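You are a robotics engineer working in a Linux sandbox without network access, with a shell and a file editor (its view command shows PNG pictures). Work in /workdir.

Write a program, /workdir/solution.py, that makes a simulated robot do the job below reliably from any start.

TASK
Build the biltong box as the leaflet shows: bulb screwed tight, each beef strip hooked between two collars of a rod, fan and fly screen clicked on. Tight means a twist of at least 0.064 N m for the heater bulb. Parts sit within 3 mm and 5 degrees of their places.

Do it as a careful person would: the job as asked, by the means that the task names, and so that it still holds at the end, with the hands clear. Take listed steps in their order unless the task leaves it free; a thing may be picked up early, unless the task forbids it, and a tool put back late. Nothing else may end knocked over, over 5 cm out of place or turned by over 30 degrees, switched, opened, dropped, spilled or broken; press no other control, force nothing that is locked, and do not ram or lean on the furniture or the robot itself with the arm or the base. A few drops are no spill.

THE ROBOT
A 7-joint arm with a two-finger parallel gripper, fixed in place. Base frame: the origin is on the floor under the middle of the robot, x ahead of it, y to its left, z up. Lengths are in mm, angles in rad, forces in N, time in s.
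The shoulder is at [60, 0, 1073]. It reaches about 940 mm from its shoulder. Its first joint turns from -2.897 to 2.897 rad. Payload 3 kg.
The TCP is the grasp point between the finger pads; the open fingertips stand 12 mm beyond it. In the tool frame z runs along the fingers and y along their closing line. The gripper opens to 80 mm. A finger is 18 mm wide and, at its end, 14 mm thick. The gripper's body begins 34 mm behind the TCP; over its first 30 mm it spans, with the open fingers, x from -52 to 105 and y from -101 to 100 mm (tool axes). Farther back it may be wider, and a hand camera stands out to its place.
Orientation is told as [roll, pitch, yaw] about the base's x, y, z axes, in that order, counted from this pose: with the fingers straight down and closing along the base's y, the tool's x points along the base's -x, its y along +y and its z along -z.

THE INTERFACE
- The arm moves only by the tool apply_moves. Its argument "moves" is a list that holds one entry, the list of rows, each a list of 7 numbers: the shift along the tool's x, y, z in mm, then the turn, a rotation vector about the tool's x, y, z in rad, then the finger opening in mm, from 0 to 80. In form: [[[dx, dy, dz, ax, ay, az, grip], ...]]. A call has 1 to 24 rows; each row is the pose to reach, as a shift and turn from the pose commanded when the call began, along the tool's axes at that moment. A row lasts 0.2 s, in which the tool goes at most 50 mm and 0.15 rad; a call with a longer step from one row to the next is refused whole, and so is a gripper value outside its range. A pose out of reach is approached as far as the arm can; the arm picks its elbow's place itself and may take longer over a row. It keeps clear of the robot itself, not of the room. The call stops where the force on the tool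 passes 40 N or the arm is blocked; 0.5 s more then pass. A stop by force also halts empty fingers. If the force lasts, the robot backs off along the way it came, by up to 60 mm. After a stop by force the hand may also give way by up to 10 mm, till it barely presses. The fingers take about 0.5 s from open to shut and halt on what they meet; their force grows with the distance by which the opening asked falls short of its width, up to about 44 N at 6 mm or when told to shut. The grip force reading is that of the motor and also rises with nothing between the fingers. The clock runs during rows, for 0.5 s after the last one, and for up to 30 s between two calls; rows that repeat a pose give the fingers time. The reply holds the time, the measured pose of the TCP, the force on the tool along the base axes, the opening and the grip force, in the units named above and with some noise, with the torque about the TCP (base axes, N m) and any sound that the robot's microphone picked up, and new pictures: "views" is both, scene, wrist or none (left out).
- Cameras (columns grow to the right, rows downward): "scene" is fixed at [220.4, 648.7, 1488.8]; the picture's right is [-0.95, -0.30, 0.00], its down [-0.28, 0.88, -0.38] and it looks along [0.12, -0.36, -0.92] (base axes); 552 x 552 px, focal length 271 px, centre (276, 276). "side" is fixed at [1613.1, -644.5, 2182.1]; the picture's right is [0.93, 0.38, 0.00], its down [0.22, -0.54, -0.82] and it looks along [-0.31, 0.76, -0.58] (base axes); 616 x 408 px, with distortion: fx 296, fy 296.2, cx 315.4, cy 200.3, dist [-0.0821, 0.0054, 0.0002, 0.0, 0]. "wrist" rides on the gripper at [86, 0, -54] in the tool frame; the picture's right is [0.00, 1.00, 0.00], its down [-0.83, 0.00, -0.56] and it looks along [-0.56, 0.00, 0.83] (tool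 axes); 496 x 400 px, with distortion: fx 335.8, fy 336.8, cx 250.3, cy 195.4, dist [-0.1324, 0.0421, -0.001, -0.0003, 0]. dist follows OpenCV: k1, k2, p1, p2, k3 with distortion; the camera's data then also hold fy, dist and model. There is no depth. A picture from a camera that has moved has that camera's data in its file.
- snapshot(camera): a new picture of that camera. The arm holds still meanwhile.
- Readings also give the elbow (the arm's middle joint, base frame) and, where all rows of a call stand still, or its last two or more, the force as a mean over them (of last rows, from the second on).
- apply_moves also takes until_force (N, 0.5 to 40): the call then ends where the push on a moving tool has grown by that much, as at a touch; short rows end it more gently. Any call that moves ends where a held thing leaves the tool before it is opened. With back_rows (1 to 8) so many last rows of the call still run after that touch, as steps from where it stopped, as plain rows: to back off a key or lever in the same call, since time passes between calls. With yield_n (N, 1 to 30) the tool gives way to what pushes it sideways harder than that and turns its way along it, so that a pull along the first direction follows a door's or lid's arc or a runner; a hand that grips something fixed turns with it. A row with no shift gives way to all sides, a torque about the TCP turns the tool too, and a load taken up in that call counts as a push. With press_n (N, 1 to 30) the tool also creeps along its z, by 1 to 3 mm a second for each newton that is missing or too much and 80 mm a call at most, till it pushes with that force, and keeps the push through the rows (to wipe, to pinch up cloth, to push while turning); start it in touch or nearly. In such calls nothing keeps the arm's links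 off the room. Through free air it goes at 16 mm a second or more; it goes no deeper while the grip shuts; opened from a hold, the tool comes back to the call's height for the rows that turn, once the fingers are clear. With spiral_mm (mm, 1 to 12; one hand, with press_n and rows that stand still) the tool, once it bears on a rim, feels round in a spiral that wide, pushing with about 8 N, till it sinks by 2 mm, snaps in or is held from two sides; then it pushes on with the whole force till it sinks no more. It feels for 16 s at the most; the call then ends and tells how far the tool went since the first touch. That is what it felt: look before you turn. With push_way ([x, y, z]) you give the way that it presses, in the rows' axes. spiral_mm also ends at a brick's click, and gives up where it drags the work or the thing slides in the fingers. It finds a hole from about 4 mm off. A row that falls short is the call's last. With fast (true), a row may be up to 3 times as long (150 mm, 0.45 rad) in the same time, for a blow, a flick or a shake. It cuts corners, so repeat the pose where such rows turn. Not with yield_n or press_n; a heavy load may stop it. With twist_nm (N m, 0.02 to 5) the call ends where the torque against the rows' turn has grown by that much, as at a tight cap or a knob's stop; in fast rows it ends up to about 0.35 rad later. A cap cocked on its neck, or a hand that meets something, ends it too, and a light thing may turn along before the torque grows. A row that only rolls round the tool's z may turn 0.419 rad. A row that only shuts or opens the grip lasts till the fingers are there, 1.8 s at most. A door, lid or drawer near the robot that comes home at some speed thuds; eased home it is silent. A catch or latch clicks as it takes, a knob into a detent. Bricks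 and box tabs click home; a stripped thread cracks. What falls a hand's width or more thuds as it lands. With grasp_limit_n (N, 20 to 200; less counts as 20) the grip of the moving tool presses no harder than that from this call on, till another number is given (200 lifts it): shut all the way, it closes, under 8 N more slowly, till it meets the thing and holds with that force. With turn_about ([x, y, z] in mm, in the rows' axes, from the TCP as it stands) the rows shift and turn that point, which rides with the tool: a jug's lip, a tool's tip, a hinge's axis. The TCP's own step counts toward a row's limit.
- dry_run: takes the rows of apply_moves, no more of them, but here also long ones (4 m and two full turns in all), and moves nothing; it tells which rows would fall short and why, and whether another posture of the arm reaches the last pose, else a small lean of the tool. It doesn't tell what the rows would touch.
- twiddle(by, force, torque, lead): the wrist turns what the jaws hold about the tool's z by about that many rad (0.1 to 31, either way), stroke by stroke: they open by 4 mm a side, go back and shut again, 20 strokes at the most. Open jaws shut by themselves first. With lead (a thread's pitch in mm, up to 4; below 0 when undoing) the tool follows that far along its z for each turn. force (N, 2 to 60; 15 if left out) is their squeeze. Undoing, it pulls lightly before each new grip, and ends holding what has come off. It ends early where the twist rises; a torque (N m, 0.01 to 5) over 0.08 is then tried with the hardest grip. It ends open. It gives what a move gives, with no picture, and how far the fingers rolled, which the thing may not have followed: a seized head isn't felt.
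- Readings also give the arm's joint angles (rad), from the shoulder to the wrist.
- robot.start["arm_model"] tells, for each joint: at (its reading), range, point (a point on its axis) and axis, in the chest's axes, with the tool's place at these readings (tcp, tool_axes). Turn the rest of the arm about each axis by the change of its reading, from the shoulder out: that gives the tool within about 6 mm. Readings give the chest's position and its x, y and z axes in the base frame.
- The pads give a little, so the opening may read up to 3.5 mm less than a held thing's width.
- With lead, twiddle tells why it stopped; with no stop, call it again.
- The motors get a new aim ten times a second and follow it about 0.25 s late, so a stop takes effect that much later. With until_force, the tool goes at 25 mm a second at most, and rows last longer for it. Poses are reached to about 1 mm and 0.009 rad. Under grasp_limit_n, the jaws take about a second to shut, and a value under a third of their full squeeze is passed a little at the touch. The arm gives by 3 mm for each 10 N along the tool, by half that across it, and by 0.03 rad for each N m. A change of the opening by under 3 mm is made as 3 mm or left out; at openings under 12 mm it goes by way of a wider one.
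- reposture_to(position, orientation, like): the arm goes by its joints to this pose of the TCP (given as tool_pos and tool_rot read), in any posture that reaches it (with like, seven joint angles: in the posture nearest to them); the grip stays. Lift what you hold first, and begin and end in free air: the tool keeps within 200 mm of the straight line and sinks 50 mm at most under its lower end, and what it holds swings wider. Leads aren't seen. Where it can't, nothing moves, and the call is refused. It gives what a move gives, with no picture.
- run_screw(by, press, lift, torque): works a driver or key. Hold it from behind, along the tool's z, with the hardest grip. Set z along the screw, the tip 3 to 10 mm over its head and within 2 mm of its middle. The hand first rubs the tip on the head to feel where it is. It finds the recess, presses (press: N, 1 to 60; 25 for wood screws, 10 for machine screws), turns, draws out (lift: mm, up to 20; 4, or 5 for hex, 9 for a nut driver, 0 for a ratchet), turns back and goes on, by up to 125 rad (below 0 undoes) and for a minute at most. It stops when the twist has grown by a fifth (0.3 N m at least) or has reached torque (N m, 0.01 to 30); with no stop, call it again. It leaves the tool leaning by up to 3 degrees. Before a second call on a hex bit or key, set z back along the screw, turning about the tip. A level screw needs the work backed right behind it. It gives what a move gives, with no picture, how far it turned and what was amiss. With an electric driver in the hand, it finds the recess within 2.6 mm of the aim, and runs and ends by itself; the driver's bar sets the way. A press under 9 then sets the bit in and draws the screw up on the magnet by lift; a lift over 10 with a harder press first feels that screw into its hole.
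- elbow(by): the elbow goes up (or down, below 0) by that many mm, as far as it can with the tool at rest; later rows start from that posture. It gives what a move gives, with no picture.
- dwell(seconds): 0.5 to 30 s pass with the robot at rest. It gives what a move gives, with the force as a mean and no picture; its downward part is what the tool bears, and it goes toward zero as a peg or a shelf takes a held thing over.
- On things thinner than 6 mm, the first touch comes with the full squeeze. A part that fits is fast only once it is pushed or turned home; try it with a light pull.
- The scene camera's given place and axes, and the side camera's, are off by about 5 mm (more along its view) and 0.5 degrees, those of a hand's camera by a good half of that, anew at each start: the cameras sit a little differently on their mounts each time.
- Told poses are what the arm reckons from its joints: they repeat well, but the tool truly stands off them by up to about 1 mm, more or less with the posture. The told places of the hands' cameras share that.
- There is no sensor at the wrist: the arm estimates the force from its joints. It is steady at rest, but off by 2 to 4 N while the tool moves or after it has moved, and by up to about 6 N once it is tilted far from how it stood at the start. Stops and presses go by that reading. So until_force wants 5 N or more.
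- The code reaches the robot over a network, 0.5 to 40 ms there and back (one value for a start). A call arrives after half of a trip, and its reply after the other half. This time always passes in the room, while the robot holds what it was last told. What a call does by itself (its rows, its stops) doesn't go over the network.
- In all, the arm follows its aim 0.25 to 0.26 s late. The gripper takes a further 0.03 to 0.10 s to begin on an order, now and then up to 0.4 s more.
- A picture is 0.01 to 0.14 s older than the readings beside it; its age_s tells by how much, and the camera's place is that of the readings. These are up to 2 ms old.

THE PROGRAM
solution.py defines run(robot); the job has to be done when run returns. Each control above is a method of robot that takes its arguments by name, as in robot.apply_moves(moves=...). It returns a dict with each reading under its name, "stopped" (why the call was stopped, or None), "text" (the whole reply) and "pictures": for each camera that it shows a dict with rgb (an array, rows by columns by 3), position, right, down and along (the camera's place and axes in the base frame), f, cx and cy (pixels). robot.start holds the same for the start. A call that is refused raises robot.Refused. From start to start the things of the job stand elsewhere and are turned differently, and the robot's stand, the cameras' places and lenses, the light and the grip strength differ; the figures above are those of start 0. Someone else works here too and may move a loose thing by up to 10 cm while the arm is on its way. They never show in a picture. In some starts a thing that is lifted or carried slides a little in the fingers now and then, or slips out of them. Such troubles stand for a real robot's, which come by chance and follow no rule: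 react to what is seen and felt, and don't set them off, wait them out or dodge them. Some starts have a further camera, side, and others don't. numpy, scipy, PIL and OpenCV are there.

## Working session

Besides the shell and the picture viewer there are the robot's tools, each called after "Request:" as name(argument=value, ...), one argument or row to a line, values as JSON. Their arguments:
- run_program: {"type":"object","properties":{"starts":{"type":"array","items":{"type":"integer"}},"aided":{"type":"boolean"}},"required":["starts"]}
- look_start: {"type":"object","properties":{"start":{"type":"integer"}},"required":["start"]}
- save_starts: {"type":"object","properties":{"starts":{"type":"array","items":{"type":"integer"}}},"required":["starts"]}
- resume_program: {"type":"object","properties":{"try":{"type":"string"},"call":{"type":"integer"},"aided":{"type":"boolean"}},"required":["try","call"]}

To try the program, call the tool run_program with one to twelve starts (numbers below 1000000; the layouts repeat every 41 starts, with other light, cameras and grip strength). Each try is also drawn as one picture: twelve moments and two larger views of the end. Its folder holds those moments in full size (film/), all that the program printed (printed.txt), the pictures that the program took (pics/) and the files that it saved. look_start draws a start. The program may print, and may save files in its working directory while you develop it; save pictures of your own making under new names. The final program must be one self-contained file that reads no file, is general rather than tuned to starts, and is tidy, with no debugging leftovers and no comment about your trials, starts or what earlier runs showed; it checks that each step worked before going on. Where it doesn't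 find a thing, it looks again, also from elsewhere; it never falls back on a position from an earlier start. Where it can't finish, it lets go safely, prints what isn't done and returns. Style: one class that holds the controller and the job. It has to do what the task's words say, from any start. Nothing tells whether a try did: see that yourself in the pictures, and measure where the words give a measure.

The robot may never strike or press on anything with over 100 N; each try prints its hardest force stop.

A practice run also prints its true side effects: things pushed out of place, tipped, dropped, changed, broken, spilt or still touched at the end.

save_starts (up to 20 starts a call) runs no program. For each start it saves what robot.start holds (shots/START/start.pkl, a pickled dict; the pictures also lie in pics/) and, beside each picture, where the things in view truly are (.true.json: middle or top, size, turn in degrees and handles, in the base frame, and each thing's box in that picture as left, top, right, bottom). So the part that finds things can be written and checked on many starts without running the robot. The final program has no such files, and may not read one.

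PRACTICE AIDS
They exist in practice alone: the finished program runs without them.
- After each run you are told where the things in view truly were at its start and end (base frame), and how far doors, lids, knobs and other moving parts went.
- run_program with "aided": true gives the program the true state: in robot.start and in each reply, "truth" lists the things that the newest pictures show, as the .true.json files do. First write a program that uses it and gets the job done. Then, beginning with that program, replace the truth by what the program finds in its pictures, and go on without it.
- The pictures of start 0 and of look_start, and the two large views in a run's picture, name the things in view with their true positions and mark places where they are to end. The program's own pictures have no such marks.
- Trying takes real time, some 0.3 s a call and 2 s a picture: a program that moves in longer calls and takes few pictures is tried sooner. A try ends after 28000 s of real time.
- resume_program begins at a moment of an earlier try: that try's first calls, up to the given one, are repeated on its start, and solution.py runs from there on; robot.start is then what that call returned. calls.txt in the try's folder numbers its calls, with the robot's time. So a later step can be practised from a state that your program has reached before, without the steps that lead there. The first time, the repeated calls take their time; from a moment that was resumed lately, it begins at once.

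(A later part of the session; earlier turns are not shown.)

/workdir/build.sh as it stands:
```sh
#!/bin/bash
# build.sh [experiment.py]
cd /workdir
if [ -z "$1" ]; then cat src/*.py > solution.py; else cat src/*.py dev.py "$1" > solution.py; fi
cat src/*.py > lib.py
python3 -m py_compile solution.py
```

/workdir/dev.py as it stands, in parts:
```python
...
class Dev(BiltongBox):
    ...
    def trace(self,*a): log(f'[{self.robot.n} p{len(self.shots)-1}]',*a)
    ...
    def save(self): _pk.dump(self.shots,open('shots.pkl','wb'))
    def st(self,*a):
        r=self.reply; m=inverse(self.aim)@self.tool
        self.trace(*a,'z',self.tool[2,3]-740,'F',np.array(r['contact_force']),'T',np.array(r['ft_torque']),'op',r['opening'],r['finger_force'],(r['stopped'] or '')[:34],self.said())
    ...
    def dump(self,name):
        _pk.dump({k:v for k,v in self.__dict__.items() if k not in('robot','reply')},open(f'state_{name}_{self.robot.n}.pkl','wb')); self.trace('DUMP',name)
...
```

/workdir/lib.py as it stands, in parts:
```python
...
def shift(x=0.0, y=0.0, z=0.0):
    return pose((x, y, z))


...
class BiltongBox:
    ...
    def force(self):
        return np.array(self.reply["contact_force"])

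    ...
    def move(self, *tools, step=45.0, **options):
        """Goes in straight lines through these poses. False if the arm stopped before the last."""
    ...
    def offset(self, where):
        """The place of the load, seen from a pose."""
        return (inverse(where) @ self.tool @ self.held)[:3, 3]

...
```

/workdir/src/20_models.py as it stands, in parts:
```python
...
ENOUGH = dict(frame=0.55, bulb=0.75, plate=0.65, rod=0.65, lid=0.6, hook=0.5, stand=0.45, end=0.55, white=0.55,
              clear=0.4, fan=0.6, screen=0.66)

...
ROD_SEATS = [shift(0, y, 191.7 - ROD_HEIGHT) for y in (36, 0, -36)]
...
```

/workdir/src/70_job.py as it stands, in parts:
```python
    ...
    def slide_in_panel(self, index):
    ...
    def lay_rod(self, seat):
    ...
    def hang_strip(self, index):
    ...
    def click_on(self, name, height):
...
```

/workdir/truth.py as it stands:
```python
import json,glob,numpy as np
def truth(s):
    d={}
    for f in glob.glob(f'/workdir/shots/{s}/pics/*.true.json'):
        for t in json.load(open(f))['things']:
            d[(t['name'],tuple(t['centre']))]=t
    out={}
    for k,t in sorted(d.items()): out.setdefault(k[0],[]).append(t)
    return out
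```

```bash
cd /workdir && cat src/60_hand.py src/70_job.py src/90_tmp.py dev.py
```

```text
    # ------------------------------------------------------------------ taking and letting go

    def hover(self, tool, height):
        return self.within_reach(shift(z=height) @ tool)

    def heading(self, tool):
        return self.azimuth(tool[:3, 3]) + self.twist(tool)[0]

    def grasp(self, name, where, grasp):
        """Comes down on a thing and shuts the fingers. False, with the fingers open, if they missed it."""
        opening, least, most = JAWS[name]
        self.jaws(opening)
        if self.feel(where @ grasp):
            if least - 4 < self.jaws(0, grasp_limit_n=20 if name == "bulb" else 200) < most + 1.5:
                self.load, self.held = name, inverse(self.tool) @ where
                return True
            self.trace("missed", name, self.reply["opening"])
            self.jaws(opening)
        self.trace("missed", name, self.reply["stopped"])
        return False

    def take(self, name, grasps):
        """Takes hold of a thing on the table."""
        for _ in range(6):
            if name not in self.place:
                self.search(name)
            where = self.place[name]
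            grasp = self.choose(name, where, grasps, JAWS[name][0])
            self.grip = 80.0
            self.travel(self.hover(where @ grasp, 130))
            seen = self.refit(name, where, [self.picture()], 8)
            if seen is None:
                self.search(name)
                continue
            self.place[name] = seen
            if np.linalg.norm((seen - where)[:3, 3]) > 6:
                continue
            if self.grasp(name, seen, grasp):
                del self.place[name]
                return
            grasps = [(cost + 12 * (other is grasp), other) for cost, other in grasps]
            self.go(self.hover(self.aim, 130), step=25)
        raise Trouble(f"the {name} could not be picked up")

    def lift(self):
        self.go(self.hover(self.aim, 40), step=12)

    def bring(self, seats, opening, **view):
        """Carries the load over the frame, looks at both, and gives the seat that suits."""
        grasp = inverse(self.held)
        seat = self.best_seat(self.load, seats, grasp, opening)[1]
        if seat is None:
            raise Trouble(f"there is no room to put the {self.load} in")
        return self.locate("frame", self.heading(self.place["frame"] @ seat @ grasp), **view) @ seat

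    def holding_at(self, where):
        """The tool pose that puts the load at a pose."""
        return where @ inverse(self.held)

    def offset(self, where):
        """The place of the load, seen from a pose."""
        return (inverse(where) @ self.tool @ self.held)[:3, 3]

    def release(self, opening, rise=45.0):
        """Lets go and draws the fingers out."""
        self.load = None
        self.jaws(opening)
        self.go(self.within_reach(self.aim @ shift(z=-rise)), step=15)

    def sits(self, name, seat, views=None):
        """Whether pictures show a thing at its seat."""
        self.grip = 80.0
        if views is None:
            self.go(self.hover(self.aim, 60))
            views = [self.picture()]
        found, share = self.fit(self.shapes[name], seat, views, (3, 3, 3, 0.02, 0.02, 0.03), 6)
        self.trace("sits", name, share, inverse(seat) @ found)
        return share > 0.5

    def built_in(self, low, high):
        """Notes that a box in the frame is now filled."""
        shape = self.shapes["frame"]
        self.shapes["frame"] = dict(shape, solids=np.vstack([shape["solids"], [(low, high)]]))
        self.bulk["frame"] = self.bulk["frame"] + [(low, high)]

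    # ------------------------------------------------------------------ the steps of the leaflet

    def screw_in_bulb(self):
        self.take("bulb", GRASPS["bulb"])
        self.lift()
        self.held = self.held @ spin(Z, yaw_of(inverse(self.held) @ pose(turn=FINGERS_DOWN)))
        seats = [pose(27.7 * Z, Z * side * np.pi / 2) for side in (1, -1)]
        seat = self.bring(seats, 36)
        self.travel(self.holding_at(seat @ shift(z=160)))
        self.feel(self.holding_at(seat @ shift(z=25)), 15)
        self.picture()
        touched = not self.feel(self.holding_at(seat @ shift(z=-5)), 6, 3)
        self.st("bulb touch", touched, self.offset(seat))
        home = shift(z=1.0) @ self.aim
        self.load, turned, stops = None, 0.0, 0
        self.jaws(34)
        for _ in range(45):
            self.go(home @ spin(Z, -0.3))
            self.reply = self.robot.twiddle(by=0.58, force=15, torque=0.078, lead=2.5)
            self.resync()
            self.grip = self.reply["opening"]
            self.st("tw")
            rolled = rotvec(inverse(home) @ self.tool)[2] + 0.3
            stops = stops + 1 if self.reply["stopped"] else 0
            if stops == 3:
                break
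        self.go(home)
        self.jaws(44)
        self.feel(self.hover(self.aim, 60), 15)
        self.go(self.hover(self.aim, 40))
        self.sits("bulb", seat @ shift(z=-6.5))

    def right_plate(self):
        """Rests the plate on the lid's ring to take it anew with the hand upright."""
        upright = hand(17.5 * Z, yaw_of(inverse(self.held) @ pose(turn=FINGERS_DOWN)))
        lid = self.locate("lid", self.azimuth(self.place["lid"][:3, 3]), 0.0, 260.0)
        rest = min((lid @ pose(28 * Z, Z * k * np.pi / 6) for k in range(12)),
                   key=lambda where: self.strain(where @ upright, 22) + self.strain(self.holding_at(where), 22))
        self.travel(self.holding_at(rest @ shift(z=60)))
        self.feel(self.holding_at(rest @ shift(z=6)))
        self.feel(self.holding_at(rest @ shift(z=-2)), 5, 2)
        self.st("rest", self.offset(rest))
        self.load = None
        self.jaws(22)
        self.go(shift(z=4) @ self.aim, rest @ shift(z=4) @ upright)
        if not self.grasp("plate", rest, upright):
            raise Trouble("the plate could not be taken anew")

    def frame_trouble(self, frame):
        """How hard it is to reach the places of the panels and the strips with the frame at this pose."""
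        if any(self.stretch(frame @ seat @ hand((147 + ENTRIES["hook"]) * Z)) > STRETCH for seat in STRIP_SEATS):
            return np.inf
        return sum(self.cheapest(GRASPS[kind], lambda g: self.best_seat(kind, either_way(seat), g, 16)[0])[0]
                   for kind, _, seat in PANELS)

    def lay_plate(self):
        seats = either_way(shift(z=73.5))
        self.take("plate", GRASPS["plate"])
        self.lift()
        if self.best_seat("plate", seats, inverse(self.held), 22)[0] > 20:
            self.right_plate()
        seat = self.bring(seats, 22, back=20.0, height=420.0)
        self.travel(self.holding_at(seat @ shift(z=170)))
        self.feel(self.holding_at(seat @ shift(z=14)), 15)
        self.st("plate over", self.offset(seat))
        self.seat_load(seat, 9.5, 0.015)
        fixed = inverse(self.place["frame"]) @ seat
        self.shove("frame", self.plan_shove("frame", self.frame_trouble, range(-42, 43, 14)))
        self.release(22)
        self.sits("plate", self.place["frame"] @ fixed)
        self.built_in((-83, -53, 24), (83, 53, 77))

    def wiggle(self, where, turn, sway=(2.0, 2.0), depth=2.5, count=40):
        """Stirs the load about a pose at which it meets a rim, sinking a little, so that it drops in."""
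        path = []
        for k in range(count):
            x, y, yaw = np.sin(2 * np.pi * k / np.array([8.0, 5.7, 13.3]))
            path.append(where @ pose((sway[0] * x, sway[1] * y, 1 - (1 + depth) * k / count), Z * turn * yaw))
        self.move(*map(self.holding_at, path + [where @ shift(z=-depth)]))

    def seat_load(self, seat, rim, turn):
        """Lowers the load to its seat, stirring it in where it meets a rim on the way."""
        for attempt in range(4):
            self.feel(self.holding_at(seat @ shift(z=-5)), 7, 3)
            height = self.offset(seat)[2]
            self.st("seat", attempt, self.offset(seat))
            if height < 0.35 * rim:
                return
            self.wiggle(seat @ shift(z=height + 1), turn, np.ones(2) * (1.5 + attempt))
        raise Trouble(f"the {self.load} did not go into its seat")

    def locate_panel(self, name, slot):
        """The pose of a panel in the rack."""
        for _ in range(3):
            where = self.place["rack"] @ shift(y=slot)
            top, self.grip = carry(where, 170 * Z), 80.0
            views = self.look(top, 300, yaw_of(where) + 90 * DEG, 55 * DEG)
            views += self.look(top, 230, self.azimuth(top) + wrap(yaw_of(where) - self.azimuth(top), np.pi), 65 * DEG)
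            seen = self.refit(name, where, views, 8, (10, 10, 0, 0.05, 0, 0.05))
            if seen is not None:
                return seen
            self.search("white")
        raise Trouble(f"the {name} panel was not found")

    def draw_panel(self, where):
        """Lifts the held panel out of the rack, leaning it toward the robot where the reach needs that."""
        path, lean = [], 0.0
        for rise in (11, 22, 33, *range(50, 251, 20)):
            for _ in range(40):
                tool = self.holding_at(where @ spin(X, lean, 212 * Z) @ shift(z=rise))
                if self.stretch(tool) <= STRETCH or rise <= 33:
                    break
                lean += DEG
            path.append(tool)
        self.go(*path)

    def slide_in_panel(self, index):
        name, slot, side = PANELS[index]
        seats = either_way(side)
        grasps = [self.seated(kind, GRASPS[kind], either_way(seat), 16) for kind, _, seat in PANELS[index:]]

        def rack_trouble(rack):
            total = 0.0
            for (kind, y, _), options in zip(PANELS[index + 1:], grasps[1:]):
                total += self.best_grasp(kind, rack @ shift(y=y), options, 18)[0] if total < np.inf else 0.0
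            return total

        where = self.locate_panel(name, slot)
        top = carry(where, 212 * Z)
        self.place["rack"] = pose(where[:3, 3], Z * yaw_of(where)) @ shift(y=-slot)
        grasp = self.choose(name, where, grasps[0], 18)
        way = self.plan_shove("rack", rack_trouble) if index == 0 else []
        self.travel(shift(z=33) @ where @ grasp)
        if not self.grasp(name, where, grasp):
            raise Trouble(f"the {name} panel could not be picked up")
        self.held = inverse(shift(x=(self.tool @ inverse(grasp) - where)[:3, 3] @ where[:3, 0]) @ grasp)
        self.shove("rack", way)
        self.draw_panel(self.aim @ self.held)
        self.bulk["rack"] = BULK["rack"][:1] + [((-half, y - 8, 12), (half, y + 8, 212)) for kind, y, _ in PANELS[index + 1:]
                                                for half in [BULK[kind][0][1][0]]]
        self.st("drawn")
        seat = self.bring(seats, 14, back=70.0)
        mouth = seat @ shift(z=200)
        self.travel(self.holding_at(mouth @ shift(z=6)))
        for attempt in range(4):
            if self.feel(self.holding_at(mouth @ shift(z=-14)), 6, 2):
                break
            height = self.offset(mouth)[2]
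            self.st("mouth", attempt, self.offset(mouth))
            corners = (2.2 + 0.6 * attempt) * np.sin(2 * np.pi * np.outer(np.arange(41), [1 / 8, 1 / 5.7]))
            length = 2 * self.bulk[name][0][1][0] - 5
            self.move(*[self.holding_at(mouth @ pose((0, (a + b) / 2, height + 2 - 3.5 * k / 40), Z * (a - b) / length))
                        for k, (a, b) in enumerate(corners)], self.holding_at(mouth @ shift(z=height - 1.5)))
        else:
            raise Trouble(f"the {name} panel did not enter its grooves")
        self.feel(self.holding_at(seat @ shift(z=12)), 12)
        self.st("down", self.offset(seat))
        self.feel(self.holding_at(seat @ shift(z=-6)), 8, 2)
        self.st("bottom", self.offset(seat))
        self.release(16)
        self.sits(name, seat @ shift(z=0))
        self.built_in(*np.sort(carry(side, BULK[name][0]), axis=0))

    def lay_rod(self, seat):
        seats = either_way(seat)
        if "rod" not in self.place and self.spare_rods:
            self.place["rod"] = self.place["cradle"] @ self.spare_rods.pop(0)
        self.take("rod", GRASPS["rod"])
        self.shove("cradle", self.plan_shove("cradle", lambda cradle: sum(
            self.best_grasp("rod", cradle @ rod, GRASPS["rod"], 19)[0] for rod in self.spare_rods)))
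        self.lift()
        rolled = []
        for roll in range(-36, 37, 3):
            held = self.held @ spin(X, roll * DEG, ROD_HEIGHT * Z)
            rolled.append((abs(held[1, 2]) / DEG * 0.5, held))
        self.held = self.cheapest(rolled, lambda held: self.best_seat("rod", seats, inverse(held), 16)[0])[1]
        seat = self.bring(seats, 16)
        self.travel(self.holding_at(seat @ shift(z=48)))
        self.seat_load(seat, 20, 0.01)
        self.release(16)
        self.sits("rod", seat)

    def hang_strip(self, index):
        seats = [STRIP_SEATS[index]]
        where = self.place["stand"] @ shift(x=37 * index - 92.5)
        grasp = self.choose("hook", where, self.seated("hook", GRASPS["hook"], seats, 20), 24)
        self.grip = 80.0
        views = self.look(carry(where, 130 * Z), 200, yaw_of(where) - 60 * DEG, 50 * DEG)
        self.travel(self.within_reach(where @ grasp @ shift(z=-60)))
        seen = self.refit("hook", where, views + [self.picture()], 8, (6, 3, 0.5, 0.05, 0.02, 0.05))
        if seen is None or not self.grasp("hook", seen, grasp):
            raise Trouble("a strip could not be picked up")
        for way in ((0, 7.5), (15, 7.5), (45, 10)):
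            ok = self.feel(self.holding_at(seen @ shift(0, *way)), 8, 4)
            if not ok: self.st("unhook", way)
        seat = self.bring(seats, 20)
        self.travel(self.holding_at(seat @ shift(y=15, z=135)))
        for way in ((15, 30), (15, 7.5), (0, 7.5), (0, -1)):
            ok = self.feel(self.holding_at(seat @ shift(0, *way)), 7, 4)
            if not ok: self.st("hook on", way, self.offset(seat))
        self.release(20)
        self.sits("hook", seat)

    def put_on_lid(self):
        self.grip = 80.0
        self.locate("frame", self.azimuth(self.place["frame"][:3, 3]))
        seats = [pose(216 * Z, Z * turn) for turn in (0, np.pi)]
        self.take("lid", self.seated("lid", GRASPS["lid"], seats, 66))
        self.lift()
        seat = self.place["frame"] @ self.best_seat("lid", seats, inverse(self.held), 66)[1]
        self.travel(self.holding_at(seat @ shift(z=30)))
        self.picture()
        self.feel(self.holding_at(seat @ shift(z=12)))
        self.seat_load(seat, 8, 0.012)
        self.release(72)
        self.sits("lid", seat)
        self.place["lid"] = seat
        self.ceiling = 300.0

    def click_on(self, name, height):
        self.take(name, GRASPS[name])
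        self.lift()
        self.held = self.held @ spin(Z, yaw_of(inverse(self.held) @ pose(turn=FINGERS_DOWN)))
        heading = self.azimuth(self.place["lid"][:3, 3])
        seat = pose(carry(self.locate("lid", heading, 0.0, 130.0), height * Z), Z * heading)
        self.travel(self.holding_at(seat @ shift(z=20)))
        self.picture()
        self.feel(self.holding_at(seat @ shift(z=-10)), 6, 2)
        self.st("touch", self.offset(seat))
        for k in range(10):
            self.move(shift(z=-1.2) @ self.aim, self.aim)  if 0 else self.move(*[shift(z=-1.2) @ self.aim] * 3)
            self.st("push", self.offset(seat))
            if self.force[2] > 30: break
        self.go(self.tool)
        self.picture()
        self.release(72)
        self.sits(name, seat)

    def note_reply(self): pass
    def trace(self,*a): pass

import pickle as _pk, time as _time, os as _os
_LOG=open('log.txt','w')
def log(*a):
    print(*[fmt(x) if getattr(x,"shape",0)==(4,4) else (round(float(x),2) if isinstance(x,(float,np.floating)) else x) for x in a],file=_LOG,flush=True)
np.set_printoptions(precision=2,suppress=True,linewidth=170)
def fmt(p): return f"{p[:3,3].round(2)} yaw {np.degrees(yaw_of(p)):.2f} z {p[:3,2].round(4).tolist()}"
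class _Rob:
    def __init__(s,r): s.r=r; s.start=r.start; s.Refused=r.Refused; s.n=0
    def __getattr__(s,k):
        f=getattr(s.r,k)
        def g(**a):
            s.n+=1; s.last=f(**a); return s.last
        return g
class Dev(BiltongBox):
    shots=[]; tag=''
    def __init__(self,robot): super().__init__(_Rob(robot))
    def trace(self,*a): log(f'[{self.robot.n} p{len(self.shots)-1}]',*a)
    def view_of(self,shot,opening):
        v=super().view_of(shot,opening); self.shots.append(dict(tag=self.tag,pic=shot,opening=opening,fix=self.camera_fix.copy(),place=dict(self.place),load=self.load,held=self.held,fits=[])); v['idx']=len(self.shots)-1; return v
    def fit(self,shape,where,views,*a,**k):
        r=super().fit(shape,where,views,*a,**k)
        for v in views:
            if 'idx' in v and len(self.shots[v['idx']]['fits'])<4: self.shots[v['idx']]['fits'].append((shape,r[0],np.packbits(v['free'])))
        return r
    def picture(self):
        v=super().picture()
        if self.load:
            key=dict(end='end panel',white='white back',clear='clear front',hook='beef',plate='drip',lid='box lid',bulb='heater bulb',rod='hanging rod',fan='round fan',screen='fly screen')[self.load]
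            mid=dict(end=112,white=112,clear=112,hook=88,plate=9.5,lid=14,bulb=26,rod=17.6,fan=14.7,screen=6.5)[self.load]
            exp=carry(self.tool@self.held,mid*Z); T=[np.array(t['centre'])-exp for t in self.robot.last.get('truth',[]) if key in t['name']]
            if T: self.trace('TRUE',self.load,min(T,key=np.linalg.norm)@self.tool[:3,:3])
        return v
    def note_reply(self):
        if 'sound' in self.reply['text'] or 'heard' in self.reply['text'] or (self.reply['stopped'] and 'changed by' not in self.reply['stopped']): self.trace('NOTE',self.reply['stopped'],self.said())
    def save(self): _pk.dump(self.shots,open('shots.pkl','wb'))
    def st(self,*a):
        r=self.reply; m=inverse(self.aim)@self.tool
        self.trace(*a,'z',self.tool[2,3]-740,'F',np.array(r['contact_force']),'T',np.array(r['ft_torque']),'op',r['opening'],r['finger_force'],(r['stopped'] or '')[:34],self.said())
    def said(self):
        keep=[l for l in self.reply['text'].split('\n') if not l.startswith(('joints allow','stopped in','mean force','time_s','tool_','contact_f','ft_tor','opening','finger_f','joint ang','elbow','chest'))]
        return ' | '.join(keep)[:400]
    def dump(self,name):
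        _pk.dump({k:v for k,v in self.__dict__.items() if k not in('robot','reply')},open(f'state_{name}_{self.robot.n}.pkl','wb')); self.trace('DUMP',name)
    def load(self,path):
        self.__dict__.update(_pk.load(open(path,'rb')))
def resume(robot,pat):
    import glob
    b=Dev.__new__(Dev); b.robot=_Rob(robot); b.reply=robot.start; path=sorted(glob.glob('/workdir/runs/'+pat))[-1]; b.load(path)
    b.robot.n=int(path.split('_')[-1][:-4])
    b.shapes={k:(dict(v,solids=b.shapes[k]['solids']) if k=='frame' else v) for k,v in SHAPES.items()}; b.bulk={**BULK,**{k:b.bulk[k] for k in ('frame','rack')}}
    if 'tool_pos' not in b.reply: b.reply=b.robot.dwell(seconds=0.5)
    return b
```

```bash
cd /workdir && cat exp.py && cat L dv.py mont.py off.py && ls runs && ls runs/028*
```

```text
def run(robot):
    b=resume(robot,'027*/state_lid*')
    try:
        b.click_on('fan',18); b.dump('fan')
        b.click_on('screen',37)
        b.look(carry(b.place['lid'],30*Z),160,b.azimuth(b.place['lid'][:3,3]),35*DEG)
    except Trouble as e: print('TROUBLE',e,b.reply['text'][:100],b.said())
    finally: b.save()
#!/bin/bash
# L [n-th last] : log of last run
d=$(ls -d /workdir/runs/* | tail -${1:-1} | head -1); echo $d; cut -c1-${2:-330} $d/log.txt
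# dv.py run idx,idx [scale] [cols]: pictures with the recorded fits drawn in
from off import *
import sys
d=sorted(glob.glob(f'/workdir/runs/{sys.argv[1]}*'))[0]; b=ctl(int(d.split('start')[-1])); S=pickle.load(open(d+'/shots.pkl','rb')); ims=[]
scale=float(sys.argv[3]) if len(sys.argv)>3 else 1.3
for i in map(int,sys.argv[2].split(',')):
    s=S[i]; b.camera_fix=s['fix']; v=b.view_of(s['pic'],s['opening']); items=[]
    for shape,where,free in s.get('fits',[])[-3:]:
        v['free']=np.unpackbits(free)[:400*496].reshape(400,496); items.append(draw(b,v,[(shape,where)],scale)); v0=v
    im=draw(b,v,[],scale)
    base=im.copy()
    for o in items: m=(o!=base).any(2); im[m]=o[m]
    cv2.putText(im,str(i),(4,14),0,.5,(0,255,0),1); ims.append(im)
mont(ims,int(sys.argv[4]) if len(sys.argv)>4 else 3,'v/m.png')
import sys,pickle,numpy as np,cv2
# mont.py run idx,idx scale cols
def mont(ims,cols,out,scale=1.0):
    ims=[cv2.resize(i,None,fx=scale,fy=scale,interpolation=cv2.INTER_CUBIC if scale>1 else cv2.INTER_AREA) if scale!=1 else i for i in ims]
    h=max(i.shape[0] for i in ims); w=max(i.shape[1] for i in ims)
    rows=(len(ims)+cols-1)//cols
    W=np.zeros((h*rows,w*cols,3),np.uint8)
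    for k,i in enumerate(ims): W[h*(k//cols):h*(k//cols)+i.shape[0],w*(k%cols):w*(k%cols)+i.shape[1]]=i
    cv2.imwrite(out,W[...,::-1])
if __name__=='__main__':
    import glob
    run=glob.glob(f'/workdir/runs/{sys.argv[1]}*')[0]
    S=pickle.load(open(run+'/shots.pkl','rb'))
    idx=[int(i) for i in sys.argv[2].split(',')] if sys.argv[2]!='all' else range(len(S))
    ims=[]
    for i in idx:
        im=S[i]['pic']['rgb'][::-1,::-1].copy(); cv2.putText(im,f"{i} {S[i]['tag']}",(4,12),0,0.4,(0,255,0),1); ims.append(im)
    mont(ims,int(sys.argv[4]),'/workdir/v/m.png',float(sys.argv[3]))
from lib import *
import pickle,glob
from mont import mont
from truth import truth
from scipy.optimize import minimize
np.set_printoptions(precision=2,suppress=True,linewidth=170)
def fmt(p): return f"{p[:3,3].round(2)} yaw {np.degrees(yaw_of(p)):.2f} z {p[:3,2].round(4).tolist()}"
class R: pass
def ctl(start):
    r=R(); r.start=pickle.load(open(f'/workdir/shots/{start%41 if start%41<20 else 0}/start.pkl','rb')); return BiltongBox(r)
def openrun(pat):
    d=sorted(glob.glob(f'/workdir/runs/{pat}*'))[0]; st=int(d.split('start')[-1]); b=ctl(st)
    S=pickle.load(open(d+'/shots.pkl','rb')); V=[b.view_of(s['pic'],s.get('opening',80)) for s in S]
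    for v,s in zip(V,S): v['tag']=s['tag']; v['shot']=s
    if 'fix' in S[-1]: b.camera_fix=S[-1]['fix']
    return b,V,st
def tp(t): return pose([*t['centre'][:2],740],Z*t['yaw']*DEG)
def draw(b,v,items,scale=2,crop=False):
    im=cv2.resize(v['rgb'].astype(np.uint8),None,fx=scale,fy=scale,interpolation=cv2.INTER_CUBIC); al=[]
    for shape,where in items:
        pts=b.visible_edges(shape,where,v)[0]
        if not len(pts): continue
        m=b.match_edges(shape,where,v,1.5); px=b.project(v,carry(where,pts)); ok=(m['weight']>0)&(np.abs(np.sum(px*m['normal'],1)-m['goal'])<0.9); al.append(px)
        for p,o in zip(px,ok): cv2.circle(im,tuple(np.round(((p+.5)*scale-.5)*16).astype(int)),14,(0,255,0) if o else (255,0,255),-1,cv2.LINE_AA,4)
    if crop and al:
        c=(np.vstack(al).max(0)+np.vstack(al).min(0))/2*scale; x=int(np.clip(c[0]-crop/2,0,im.shape[1]-crop)); y=int(np.clip(c[1]-crop/2,0,im.shape[0]-crop)); im=im[y:y+crop,x:x+crop]
    return im[::-1,::-1].copy()
def dims(b,build,x0,where,views,free=(30,30,0,0,0,.5),span=3.0,rounds=3):
    x=np.array(x0,float)
    def score(x,w,sig):
        sh=build(*x); t=n=0
        for v in views:
            m=b.match_edges(sh,w,v,2.5)
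            if m:
                r=np.sum(b.project(v,carry(w,m['points']))*m['normal'],1)-m['goal']; t+=np.sum(m['weight']*np.exp(-.5*(r/sig)**2)); n+=len(r)
        return t/max(n,1)
    for k in range(rounds):
        where,q=b.fit(build(*x),where,views,free,4)
        for i in range(len(x)):
            g=np.linspace(-1,1,13)*span/2.5**k; sc=[score(x+d*np.eye(len(x))[i],where,1.0) for d in g]; x[i]+=g[np.argmax(sc)]
    where,q=b.fit(build(*x),where,views,free,3)
    return x,where,q
def state(pat):
    p=sorted(glob.glob('/workdir/runs/'+pat))[-1]; st=int(p.split('start')[-1].split('/')[0]); b=ctl(st); b.__dict__.update(pickle.load(open(p,'rb'))); return b
002_start1
003_start0
004_start0
005_start0
006_start9
007_start9
008_start1
008_start10
008_start14
008_start18
008_start3
008_start4
009_start9
010_start9
011_start9
012_start9
013_start9
014_start9
015_start9
016_start9
017_start9
018_start9
019_start9
020_start9
021_start9
022_start9
023_start9
024_start9
025_start9
026_start9
027_start9
028_start9
calls.txt
film
film.png
log.txt
pics
printed.txt
shots.pkl
solution.py
state_fan_506.pkl
```

View /workdir/start0/pics/000_scene.png

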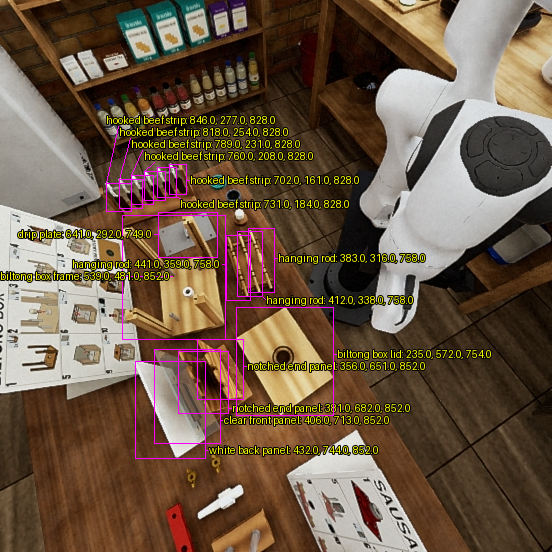

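```bash
cd /workdir && python3 - <<'E'
import re
p='src/70_job.py'; s=open(p).read()
s=s.replace("""            self.move(shift(z=-1.2) @ self.aim, self.aim)  if 0 else self.move(*[shift(z=-1.2) @ self.aim] * 3)
            self.st("push", self.offset(seat))
            if self.force[2] > 30: break
""","""            self.move(*[shift(z=-1.2) @ self.aim] * 3)
            self.st("push", self.offset(seat))
            if self.force[2] > 30: break
""")
open(p,'w').write(s)
p='src/20_models.py'; s=open(p).read()
s=s.replace("fan=0.6, screen=0.66","fan=0.6, screen=0.52")
open(p,'w').write(s)
E
cat > full.py <<'E'
def steps(b):
    S=[('survey',b.survey),('bulb',b.screw_in_bulb),('plate',b.lay_plate)]
    S+=[(f'panel{i}',lambda i=i:b.slide_in_panel(i)) for i in range(3)]
    S+=[(f'rod{i}',lambda s=s:b.lay_rod(s)) for i,s in enumerate(ROD_SEATS)]
    S+=[(f'strip{i}',lambda i=i:b.hang_strip(i)) for i in range(6)]
    S+=[('panel3',lambda:b.slide_in_panel(3)),('lid',b.put_on_lid),('fan',lambda:b.click_on('fan',18)),('screen',lambda:b.click_on('screen',38))]
    return S
def play(b,after=None,until=None):
    S=steps(b); names=[n for n,_ in S]
    if after: S=S[names.index(after)+1:]
    try:
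        for n,f in S:
            b.tag=n; f(); b.dump(n)
            if n==until: break
        print('DONE',b.reply['time_s'])
    except Trouble as e: print('TROUBLE',b.tag,e,b.reply['text'][:100]); b.trace('TROUBLE',e)
    finally: b.save()
E
cat full.py > exp.py; cat >> exp.py <<'E'
def run(robot): play(Dev(robot))
E
./build.sh exp.py
```

```text
(no output)
```

Request:
run_program(
  starts=[0,1,2,3],
  aided=true,
)

```text
start 0: the program crashed; ended at 382 s after 148 calls; force stops 0; side effects: none; picture: runs/029_start0/film.png
truly, at the start (base frame, mm): biltong box frame middle [539.0, 481.0, 852.0], turned -59.0 degrees; drip plate middle [641.0, 292.0, 749.0], turned 42.0 degrees; notched end panel middle [356.0, 651.0, 852.0], turned -39.0 degrees; notched end panel middle [381.0, 682.0, 852.0], turned -39.0 degrees; clear front panel middle [406.0, 713.0, 852.0], turned -39.0 degrees; white back panel middle [432.0, 744.0, 852.0], turned -39.0 degrees; hanging rod middle [383.0, 316.0, 758.0], turned -54.0 degrees; hanging rod middle [412.0, 338.0, 758.0], turned -54.0 degrees; hanging rod middle [441.0, 359.0, 758.0], turned -54.0 degrees; hooked beef strip middle [702.0, 161.0, 828.0], turned 39.0 degrees; hooked beef strip middle [731.0, 184.0, 828.0], turned 39.0 degrees; hooked beef strip middle [760.0, 208.0, 828.0], turned 39.0 degrees; hooked beef strip middle [789.0, 231.0, 828.0], turned 39.0 degrees; hooked beef strip middle [818.0, 254.0, 828.0], turned 39.0 degrees; hooked beef strip middle [846.0, 277.0, 828.0], turned 39.0 degrees; biltong box lid middle [235.0, 572.0, 754.0], turned -40.0 degrees
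truly, at the end (base frame, mm): biltong box frame middle [539.0, 481.0, 852.0], turned -59.0 degrees; drip plate middle [540.0, 481.0, 823.0], turned 121.0 degrees; notched end panel middle [356.0, 651.0, 852.0], turned -39.0 degrees; notched end panel middle [381.0, 682.0, 852.0], turned -39.0 degrees; clear front panel middle [406.0, 713.0, 852.0], turned -39.0 degrees; white back panel middle [432.0, 744.0, 852.0], turned -39.0 degrees; hanging rod middle [383.0, 316.0, 758.0], turned -54.0 degrees; hanging rod middle [412.0, 338.0, 758.0], turned -54.0 degrees; hanging rod middle [441.0, 359.0, 758.0], turned -54.0 degrees; hooked beef strip middle [702.0, 161.0, 828.0], turned 39.0 degrees; hooked beef strip middle [731.0, 184.0, 828.0], turned 39.0 degrees; hooked beef strip middle [760.0, 208.0, 828.0], turned 39.0 degrees; hooked beef strip middle [789.0, 231.0, 828.0], turned 39.0 degrees; hooked beef strip middle [818.0, 254.0, 828.0], turned 39.0 degrees; hooked beef strip middle [846.0, 277.0, 828.0], turned 39.0 degrees; biltong box lid middle [235.0, 572.0, 754.0], turned -40.0 degrees
Traceback (most recent call last):
  File "solution.py", line 1343, in run
    def run(robot): play(Dev(robot))
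                    ~~~~^^^^^^^^^^^^
  File "solution.py", line 1338, in play
    b.tag=n; f(); b.dump(n)
             ~^^
  File "solution.py", line 1328, in <lambda>
    S+=[(f'panel{i}',lambda i=i:b.slide_in_panel(i)) for i in range(3)]
                                ~~~~~~~~~~~~~~~~^^^
  File "solution.py", line 1160, in slide_in_panel
    where = self.locate_panel(name, slot)
  File "solution.py", line 1127, in locate_panel
    where = self.place["rack"] @ shift(y=slot)
            ~~~~~~~~~~^^^^^^^^
KeyError: 'rack'

start 1: the program crashed; ended at 352 s after 156 calls; force stops 0; side effects: none; picture: runs/029_start1/film.png
truly, at the start (base frame, mm): biltong box frame middle [475.0, 541.0, 852.0], turned -44.0 degrees; drip plate middle [611.0, 326.0, 749.0], turned -109.0 degrees; notched end panel middle [322.0, 684.0, 852.0], turned -27.0 degrees; notched end panel middle [340.0, 719.0, 852.0], turned -27.0 degrees; clear front panel middle [359.0, 755.0, 852.0], turned -27.0 degrees; white back panel middle [377.0, 790.0, 852.0], turned -27.0 degrees; hanging rod middle [354.0, 350.0, 758.0], turned -30.0 degrees; hanging rod middle [372.0, 381.0, 758.0], turned -30.0 degrees; hanging rod middle [389.0, 413.0, 758.0], turned -30.0 degrees; hooked beef strip middle [659.0, 154.0, 828.0], turned 45.0 degrees; hooked beef strip middle [686.0, 180.0, 828.0], turned 45.0 degrees; hooked beef strip middle [712.0, 206.0, 828.0], turned 45.0 degrees; hooked beef strip middle [738.0, 232.0, 828.0], turned 45.0 degrees; hooked beef strip middle [764.0, 258.0, 828.0], turned 45.0 degrees; hooked beef strip middle [791.0, 284.0, 828.0], turned 45.0 degrees; biltong box lid middle [168.0, 604.0, 754.0], turned -49.0 degrees
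truly, at the end (base frame, mm): biltong box frame middle [475.0, 541.0, 852.0], turned -44.0 degrees; drip plate middle [476.0, 543.0, 823.0], turned -44.0 degrees; notched end panel middle [322.0, 684.0, 852.0], turned -27.0 degrees; notched end panel middle [340.0, 719.0, 852.0], turned -27.0 degrees; clear front panel middle [359.0, 755.0, 852.0], turned -27.0 degrees; white back panel middle [377.0, 790.0, 852.0], turned -27.0 degrees; hanging rod middle [354.0, 350.0, 758.0], turned -30.0 degrees; hanging rod middle [372.0, 381.0, 758.0], turned -30.0 degrees; hanging rod middle [389.0, 413.0, 758.0], turned -30.0 degrees; biltong box lid middle [168.0, 604.0, 754.0], turned -49.0 degrees; rod rest middle [371.0, 381.0, 750.0], turned -30.0 degrees; panel rack middle [350.0, 738.0, 761.0], turned -27.0 degrees; biltong box leaflet middle [785.0, 604.0, 873.0], turned -48.0 degrees; bulb stand middle [431.0, 207.0, 748.0], turned -39.0 degrees; wing nut middle [283.0, 877.0, 750.0], turned 135.0 degrees; hook stand middle [725.0, 219.0, 806.0], turned 45.0 degrees
Traceback (most recent call last):
  File "solution.py", line 1343, in run
    def run(robot): play(Dev(robot))
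                    ~~~~^^^^^^^^^^^^
  File "solution.py", line 1338, in play
    b.tag=n; f(); b.dump(n)
             ~^^
  File "solution.py", line 1328, in <lambda>
    S+=[(f'panel{i}',lambda i=i:b.slide_in_panel(i)) for i in range(3)]
                                ~~~~~~~~~~~~~~~~^^^
  File "solution.py", line 1160, in slide_in_panel
    where = self.locate_panel(name, slot)
  File "solution.py", line 1127, in locate_panel
    where = self.place["rack"] @ shift(y=slot)
            ~~~~~~~~~~^^^^^^^^
KeyError: 'rack'

start 2: the program ran to its end; ended at 350 s after 138 calls; force stops 0; side effects: none; picture: runs/029_start2/film.png
truly, at the start (base frame, mm): biltong box frame middle [381.0, 466.0, 852.0], turned -45.0 degrees; drip plate middle [535.0, 310.0, 749.0], turned 47.0 degrees; notched end panel middle [190.0, 677.0, 852.0], turned -56.0 degrees; notched end panel middle [223.0, 699.0, 852.0], turned -56.0 degrees; clear front panel middle [256.0, 722.0, 852.0], turned -56.0 degrees; white back panel middle [290.0, 744.0, 852.0], turned -56.0 degrees; hanging rod middle [234.0, 287.0, 758.0], turned -41.0 degrees; hanging rod middle [257.0, 315.0, 758.0], turned -41.0 degrees; hanging rod middle [281.0, 342.0, 758.0], turned -41.0 degrees; hooked beef strip middle [570.0, 156.0, 828.0], turned 40.0 degrees; hooked beef strip middle [598.0, 180.0, 828.0], turned 40.0 degrees; hooked beef strip middle [626.0, 204.0, 828.0], turned 40.0 degrees; hooked beef strip middle [655.0, 227.0, 828.0], turned 40.0 degrees; hooked beef strip middle [683.0, 251.0, 828.0], turned 40.0 degrees; hooked beef strip middle [711.0, 275.0, 828.0], turned 40.0 degrees; biltong box lid middle [67.0, 535.0, 754.0], turned 136.0 degrees
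truly, at the end (base frame, mm): biltong box frame middle [381.0, 467.0, 852.0], turned -45.0 degrees; drip plate middle [67.0, 535.0, 777.0], turned 166.0 degrees; notched end panel middle [190.0, 677.0, 852.0], turned -56.0 degrees; notched end panel middle [223.0, 699.0, 852.0], turned -56.0 degrees; clear front panel middle [256.0, 722.0, 852.0], turned -56.0 degrees; white back panel middle [290.0, 744.0, 852.0], turned -56.0 degrees; hanging rod middle [234.0, 287.0, 758.0], turned -41.0 degrees; hanging rod middle [257.0, 315.0, 758.0], turned -41.0 degrees; hanging rod middle [281.0, 342.0, 758.0], turned -41.0 degrees; hooked beef strip middle [570.0, 156.0, 828.0], turned 40.0 degrees; hooked beef strip middle [598.0, 180.0, 828.0], turned 40.0 degrees; hooked beef strip middle [626.0, 204.0, 828.0], turned 40.0 degrees; hooked beef strip middle [655.0, 227.0, 828.0], turned 40.0 degrees; hooked beef strip middle [683.0, 251.0, 828.0], turned 40.0 degrees; hooked beef strip middle [711.0, 275.0, 828.0], turned 40.0 degrees; biltong box lid middle [67.0, 535.0, 754.0], turned 136.0 degrees
TROUBLE plate the arm was held up: stopped in row 3: the held thing left the tool; the commanded pose is now the measured one time_s: 350.5
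tool_pos: [67.5, 535.3, 900.3]
tool_rot: [0.002, -0.005, 1.32]
contact_force: [-0.2, 0

start 3: the program ran to its end; ended at 81 s after 49 calls; force stops 0; side effects: wj heater is still touched; picture: runs/029_start3/film.png
truly, at the start (base frame, mm): biltong box frame middle [470.0, 454.0, 852.0], turned 140.0 degrees; drip plate middle [674.0, 324.0, 749.0], turned 45.0 degrees; notched end panel middle [299.0, 647.0, 852.0], turned -57.0 degrees; notched end panel middle [333.0, 669.0, 852.0], turned -57.0 degrees; clear front panel middle [366.0, 691.0, 852.0], turned -57.0 degrees; white back panel middle [400.0, 713.0, 852.0], turned -57.0 degrees; hanging rod middle [317.0, 315.0, 758.0], turned -53.0 degrees; hanging rod middle [346.0, 337.0, 758.0], turned -53.0 degrees; hanging rod middle [375.0, 359.0, 758.0], turned -53.0 degrees; hooked beef strip middle [638.0, 113.0, 828.0], turned 47.0 degrees; hooked beef strip middle [663.0, 140.0, 828.0], turned 47.0 degrees; hooked beef strip middle [689.0, 167.0, 828.0], turned 47.0 degrees; hooked beef strip middle [714.0, 194.0, 828.0], turned 47.0 degrees; hooked beef strip middle [740.0, 221.0, 828.0], turned 47.0 degrees; hooked beef strip middle [765.0, 248.0, 828.0], turned 47.0 degrees; biltong box lid middle [137.0, 552.0, 754.0], turned 150.0 degrees
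truly, at the end (base frame, mm): biltong box frame middle [470.0, 454.0, 852.0], turned 140.0 degrees; drip plate middle [674.0, 324.0, 749.0], turned 45.0 degrees; notched end panel middle [299.0, 647.0, 852.0], turned -57.0 degrees; notched end panel middle [333.0, 669.0, 852.0], turned -57.0 degrees; clear front panel middle [366.0, 691.0, 852.0], turned -57.0 degrees; white back panel middle [400.0, 713.0, 852.0], turned -57.0 degrees; hanging rod middle [317.0, 315.0, 758.0], turned -53.0 degrees; hanging rod middle [346.0, 337.0, 758.0], turned -53.0 degrees; hanging rod middle [375.0, 359.0, 758.0], turned -53.0 degrees; hooked beef strip middle [638.0, 113.0, 828.0], turned 47.0 degrees; hooked beef strip middle [663.0, 140.0, 828.0], turned 47.0 degrees; hooked beef strip middle [689.0, 167.0, 828.0], turned 47.0 degrees; hooked beef strip middle [714.0, 194.0, 828.0], turned 47.0 degrees; hooked beef strip middle [740.0, 221.0, 828.0], turned 47.0 degrees; hooked beef strip middle [765.0, 248.0, 828.0], turned 47.0 degrees; biltong box lid middle [137.0, 552.0, 754.0], turned 150.0 degrees
TROUBLE bulb there is no room to put the bulb in time_s: 80.9
tool_pos: [476.4, 152.9, 827.4]
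tool_rot: [0.003, 0.0, 0.003]
contact_force: [-0.6, -0.
```

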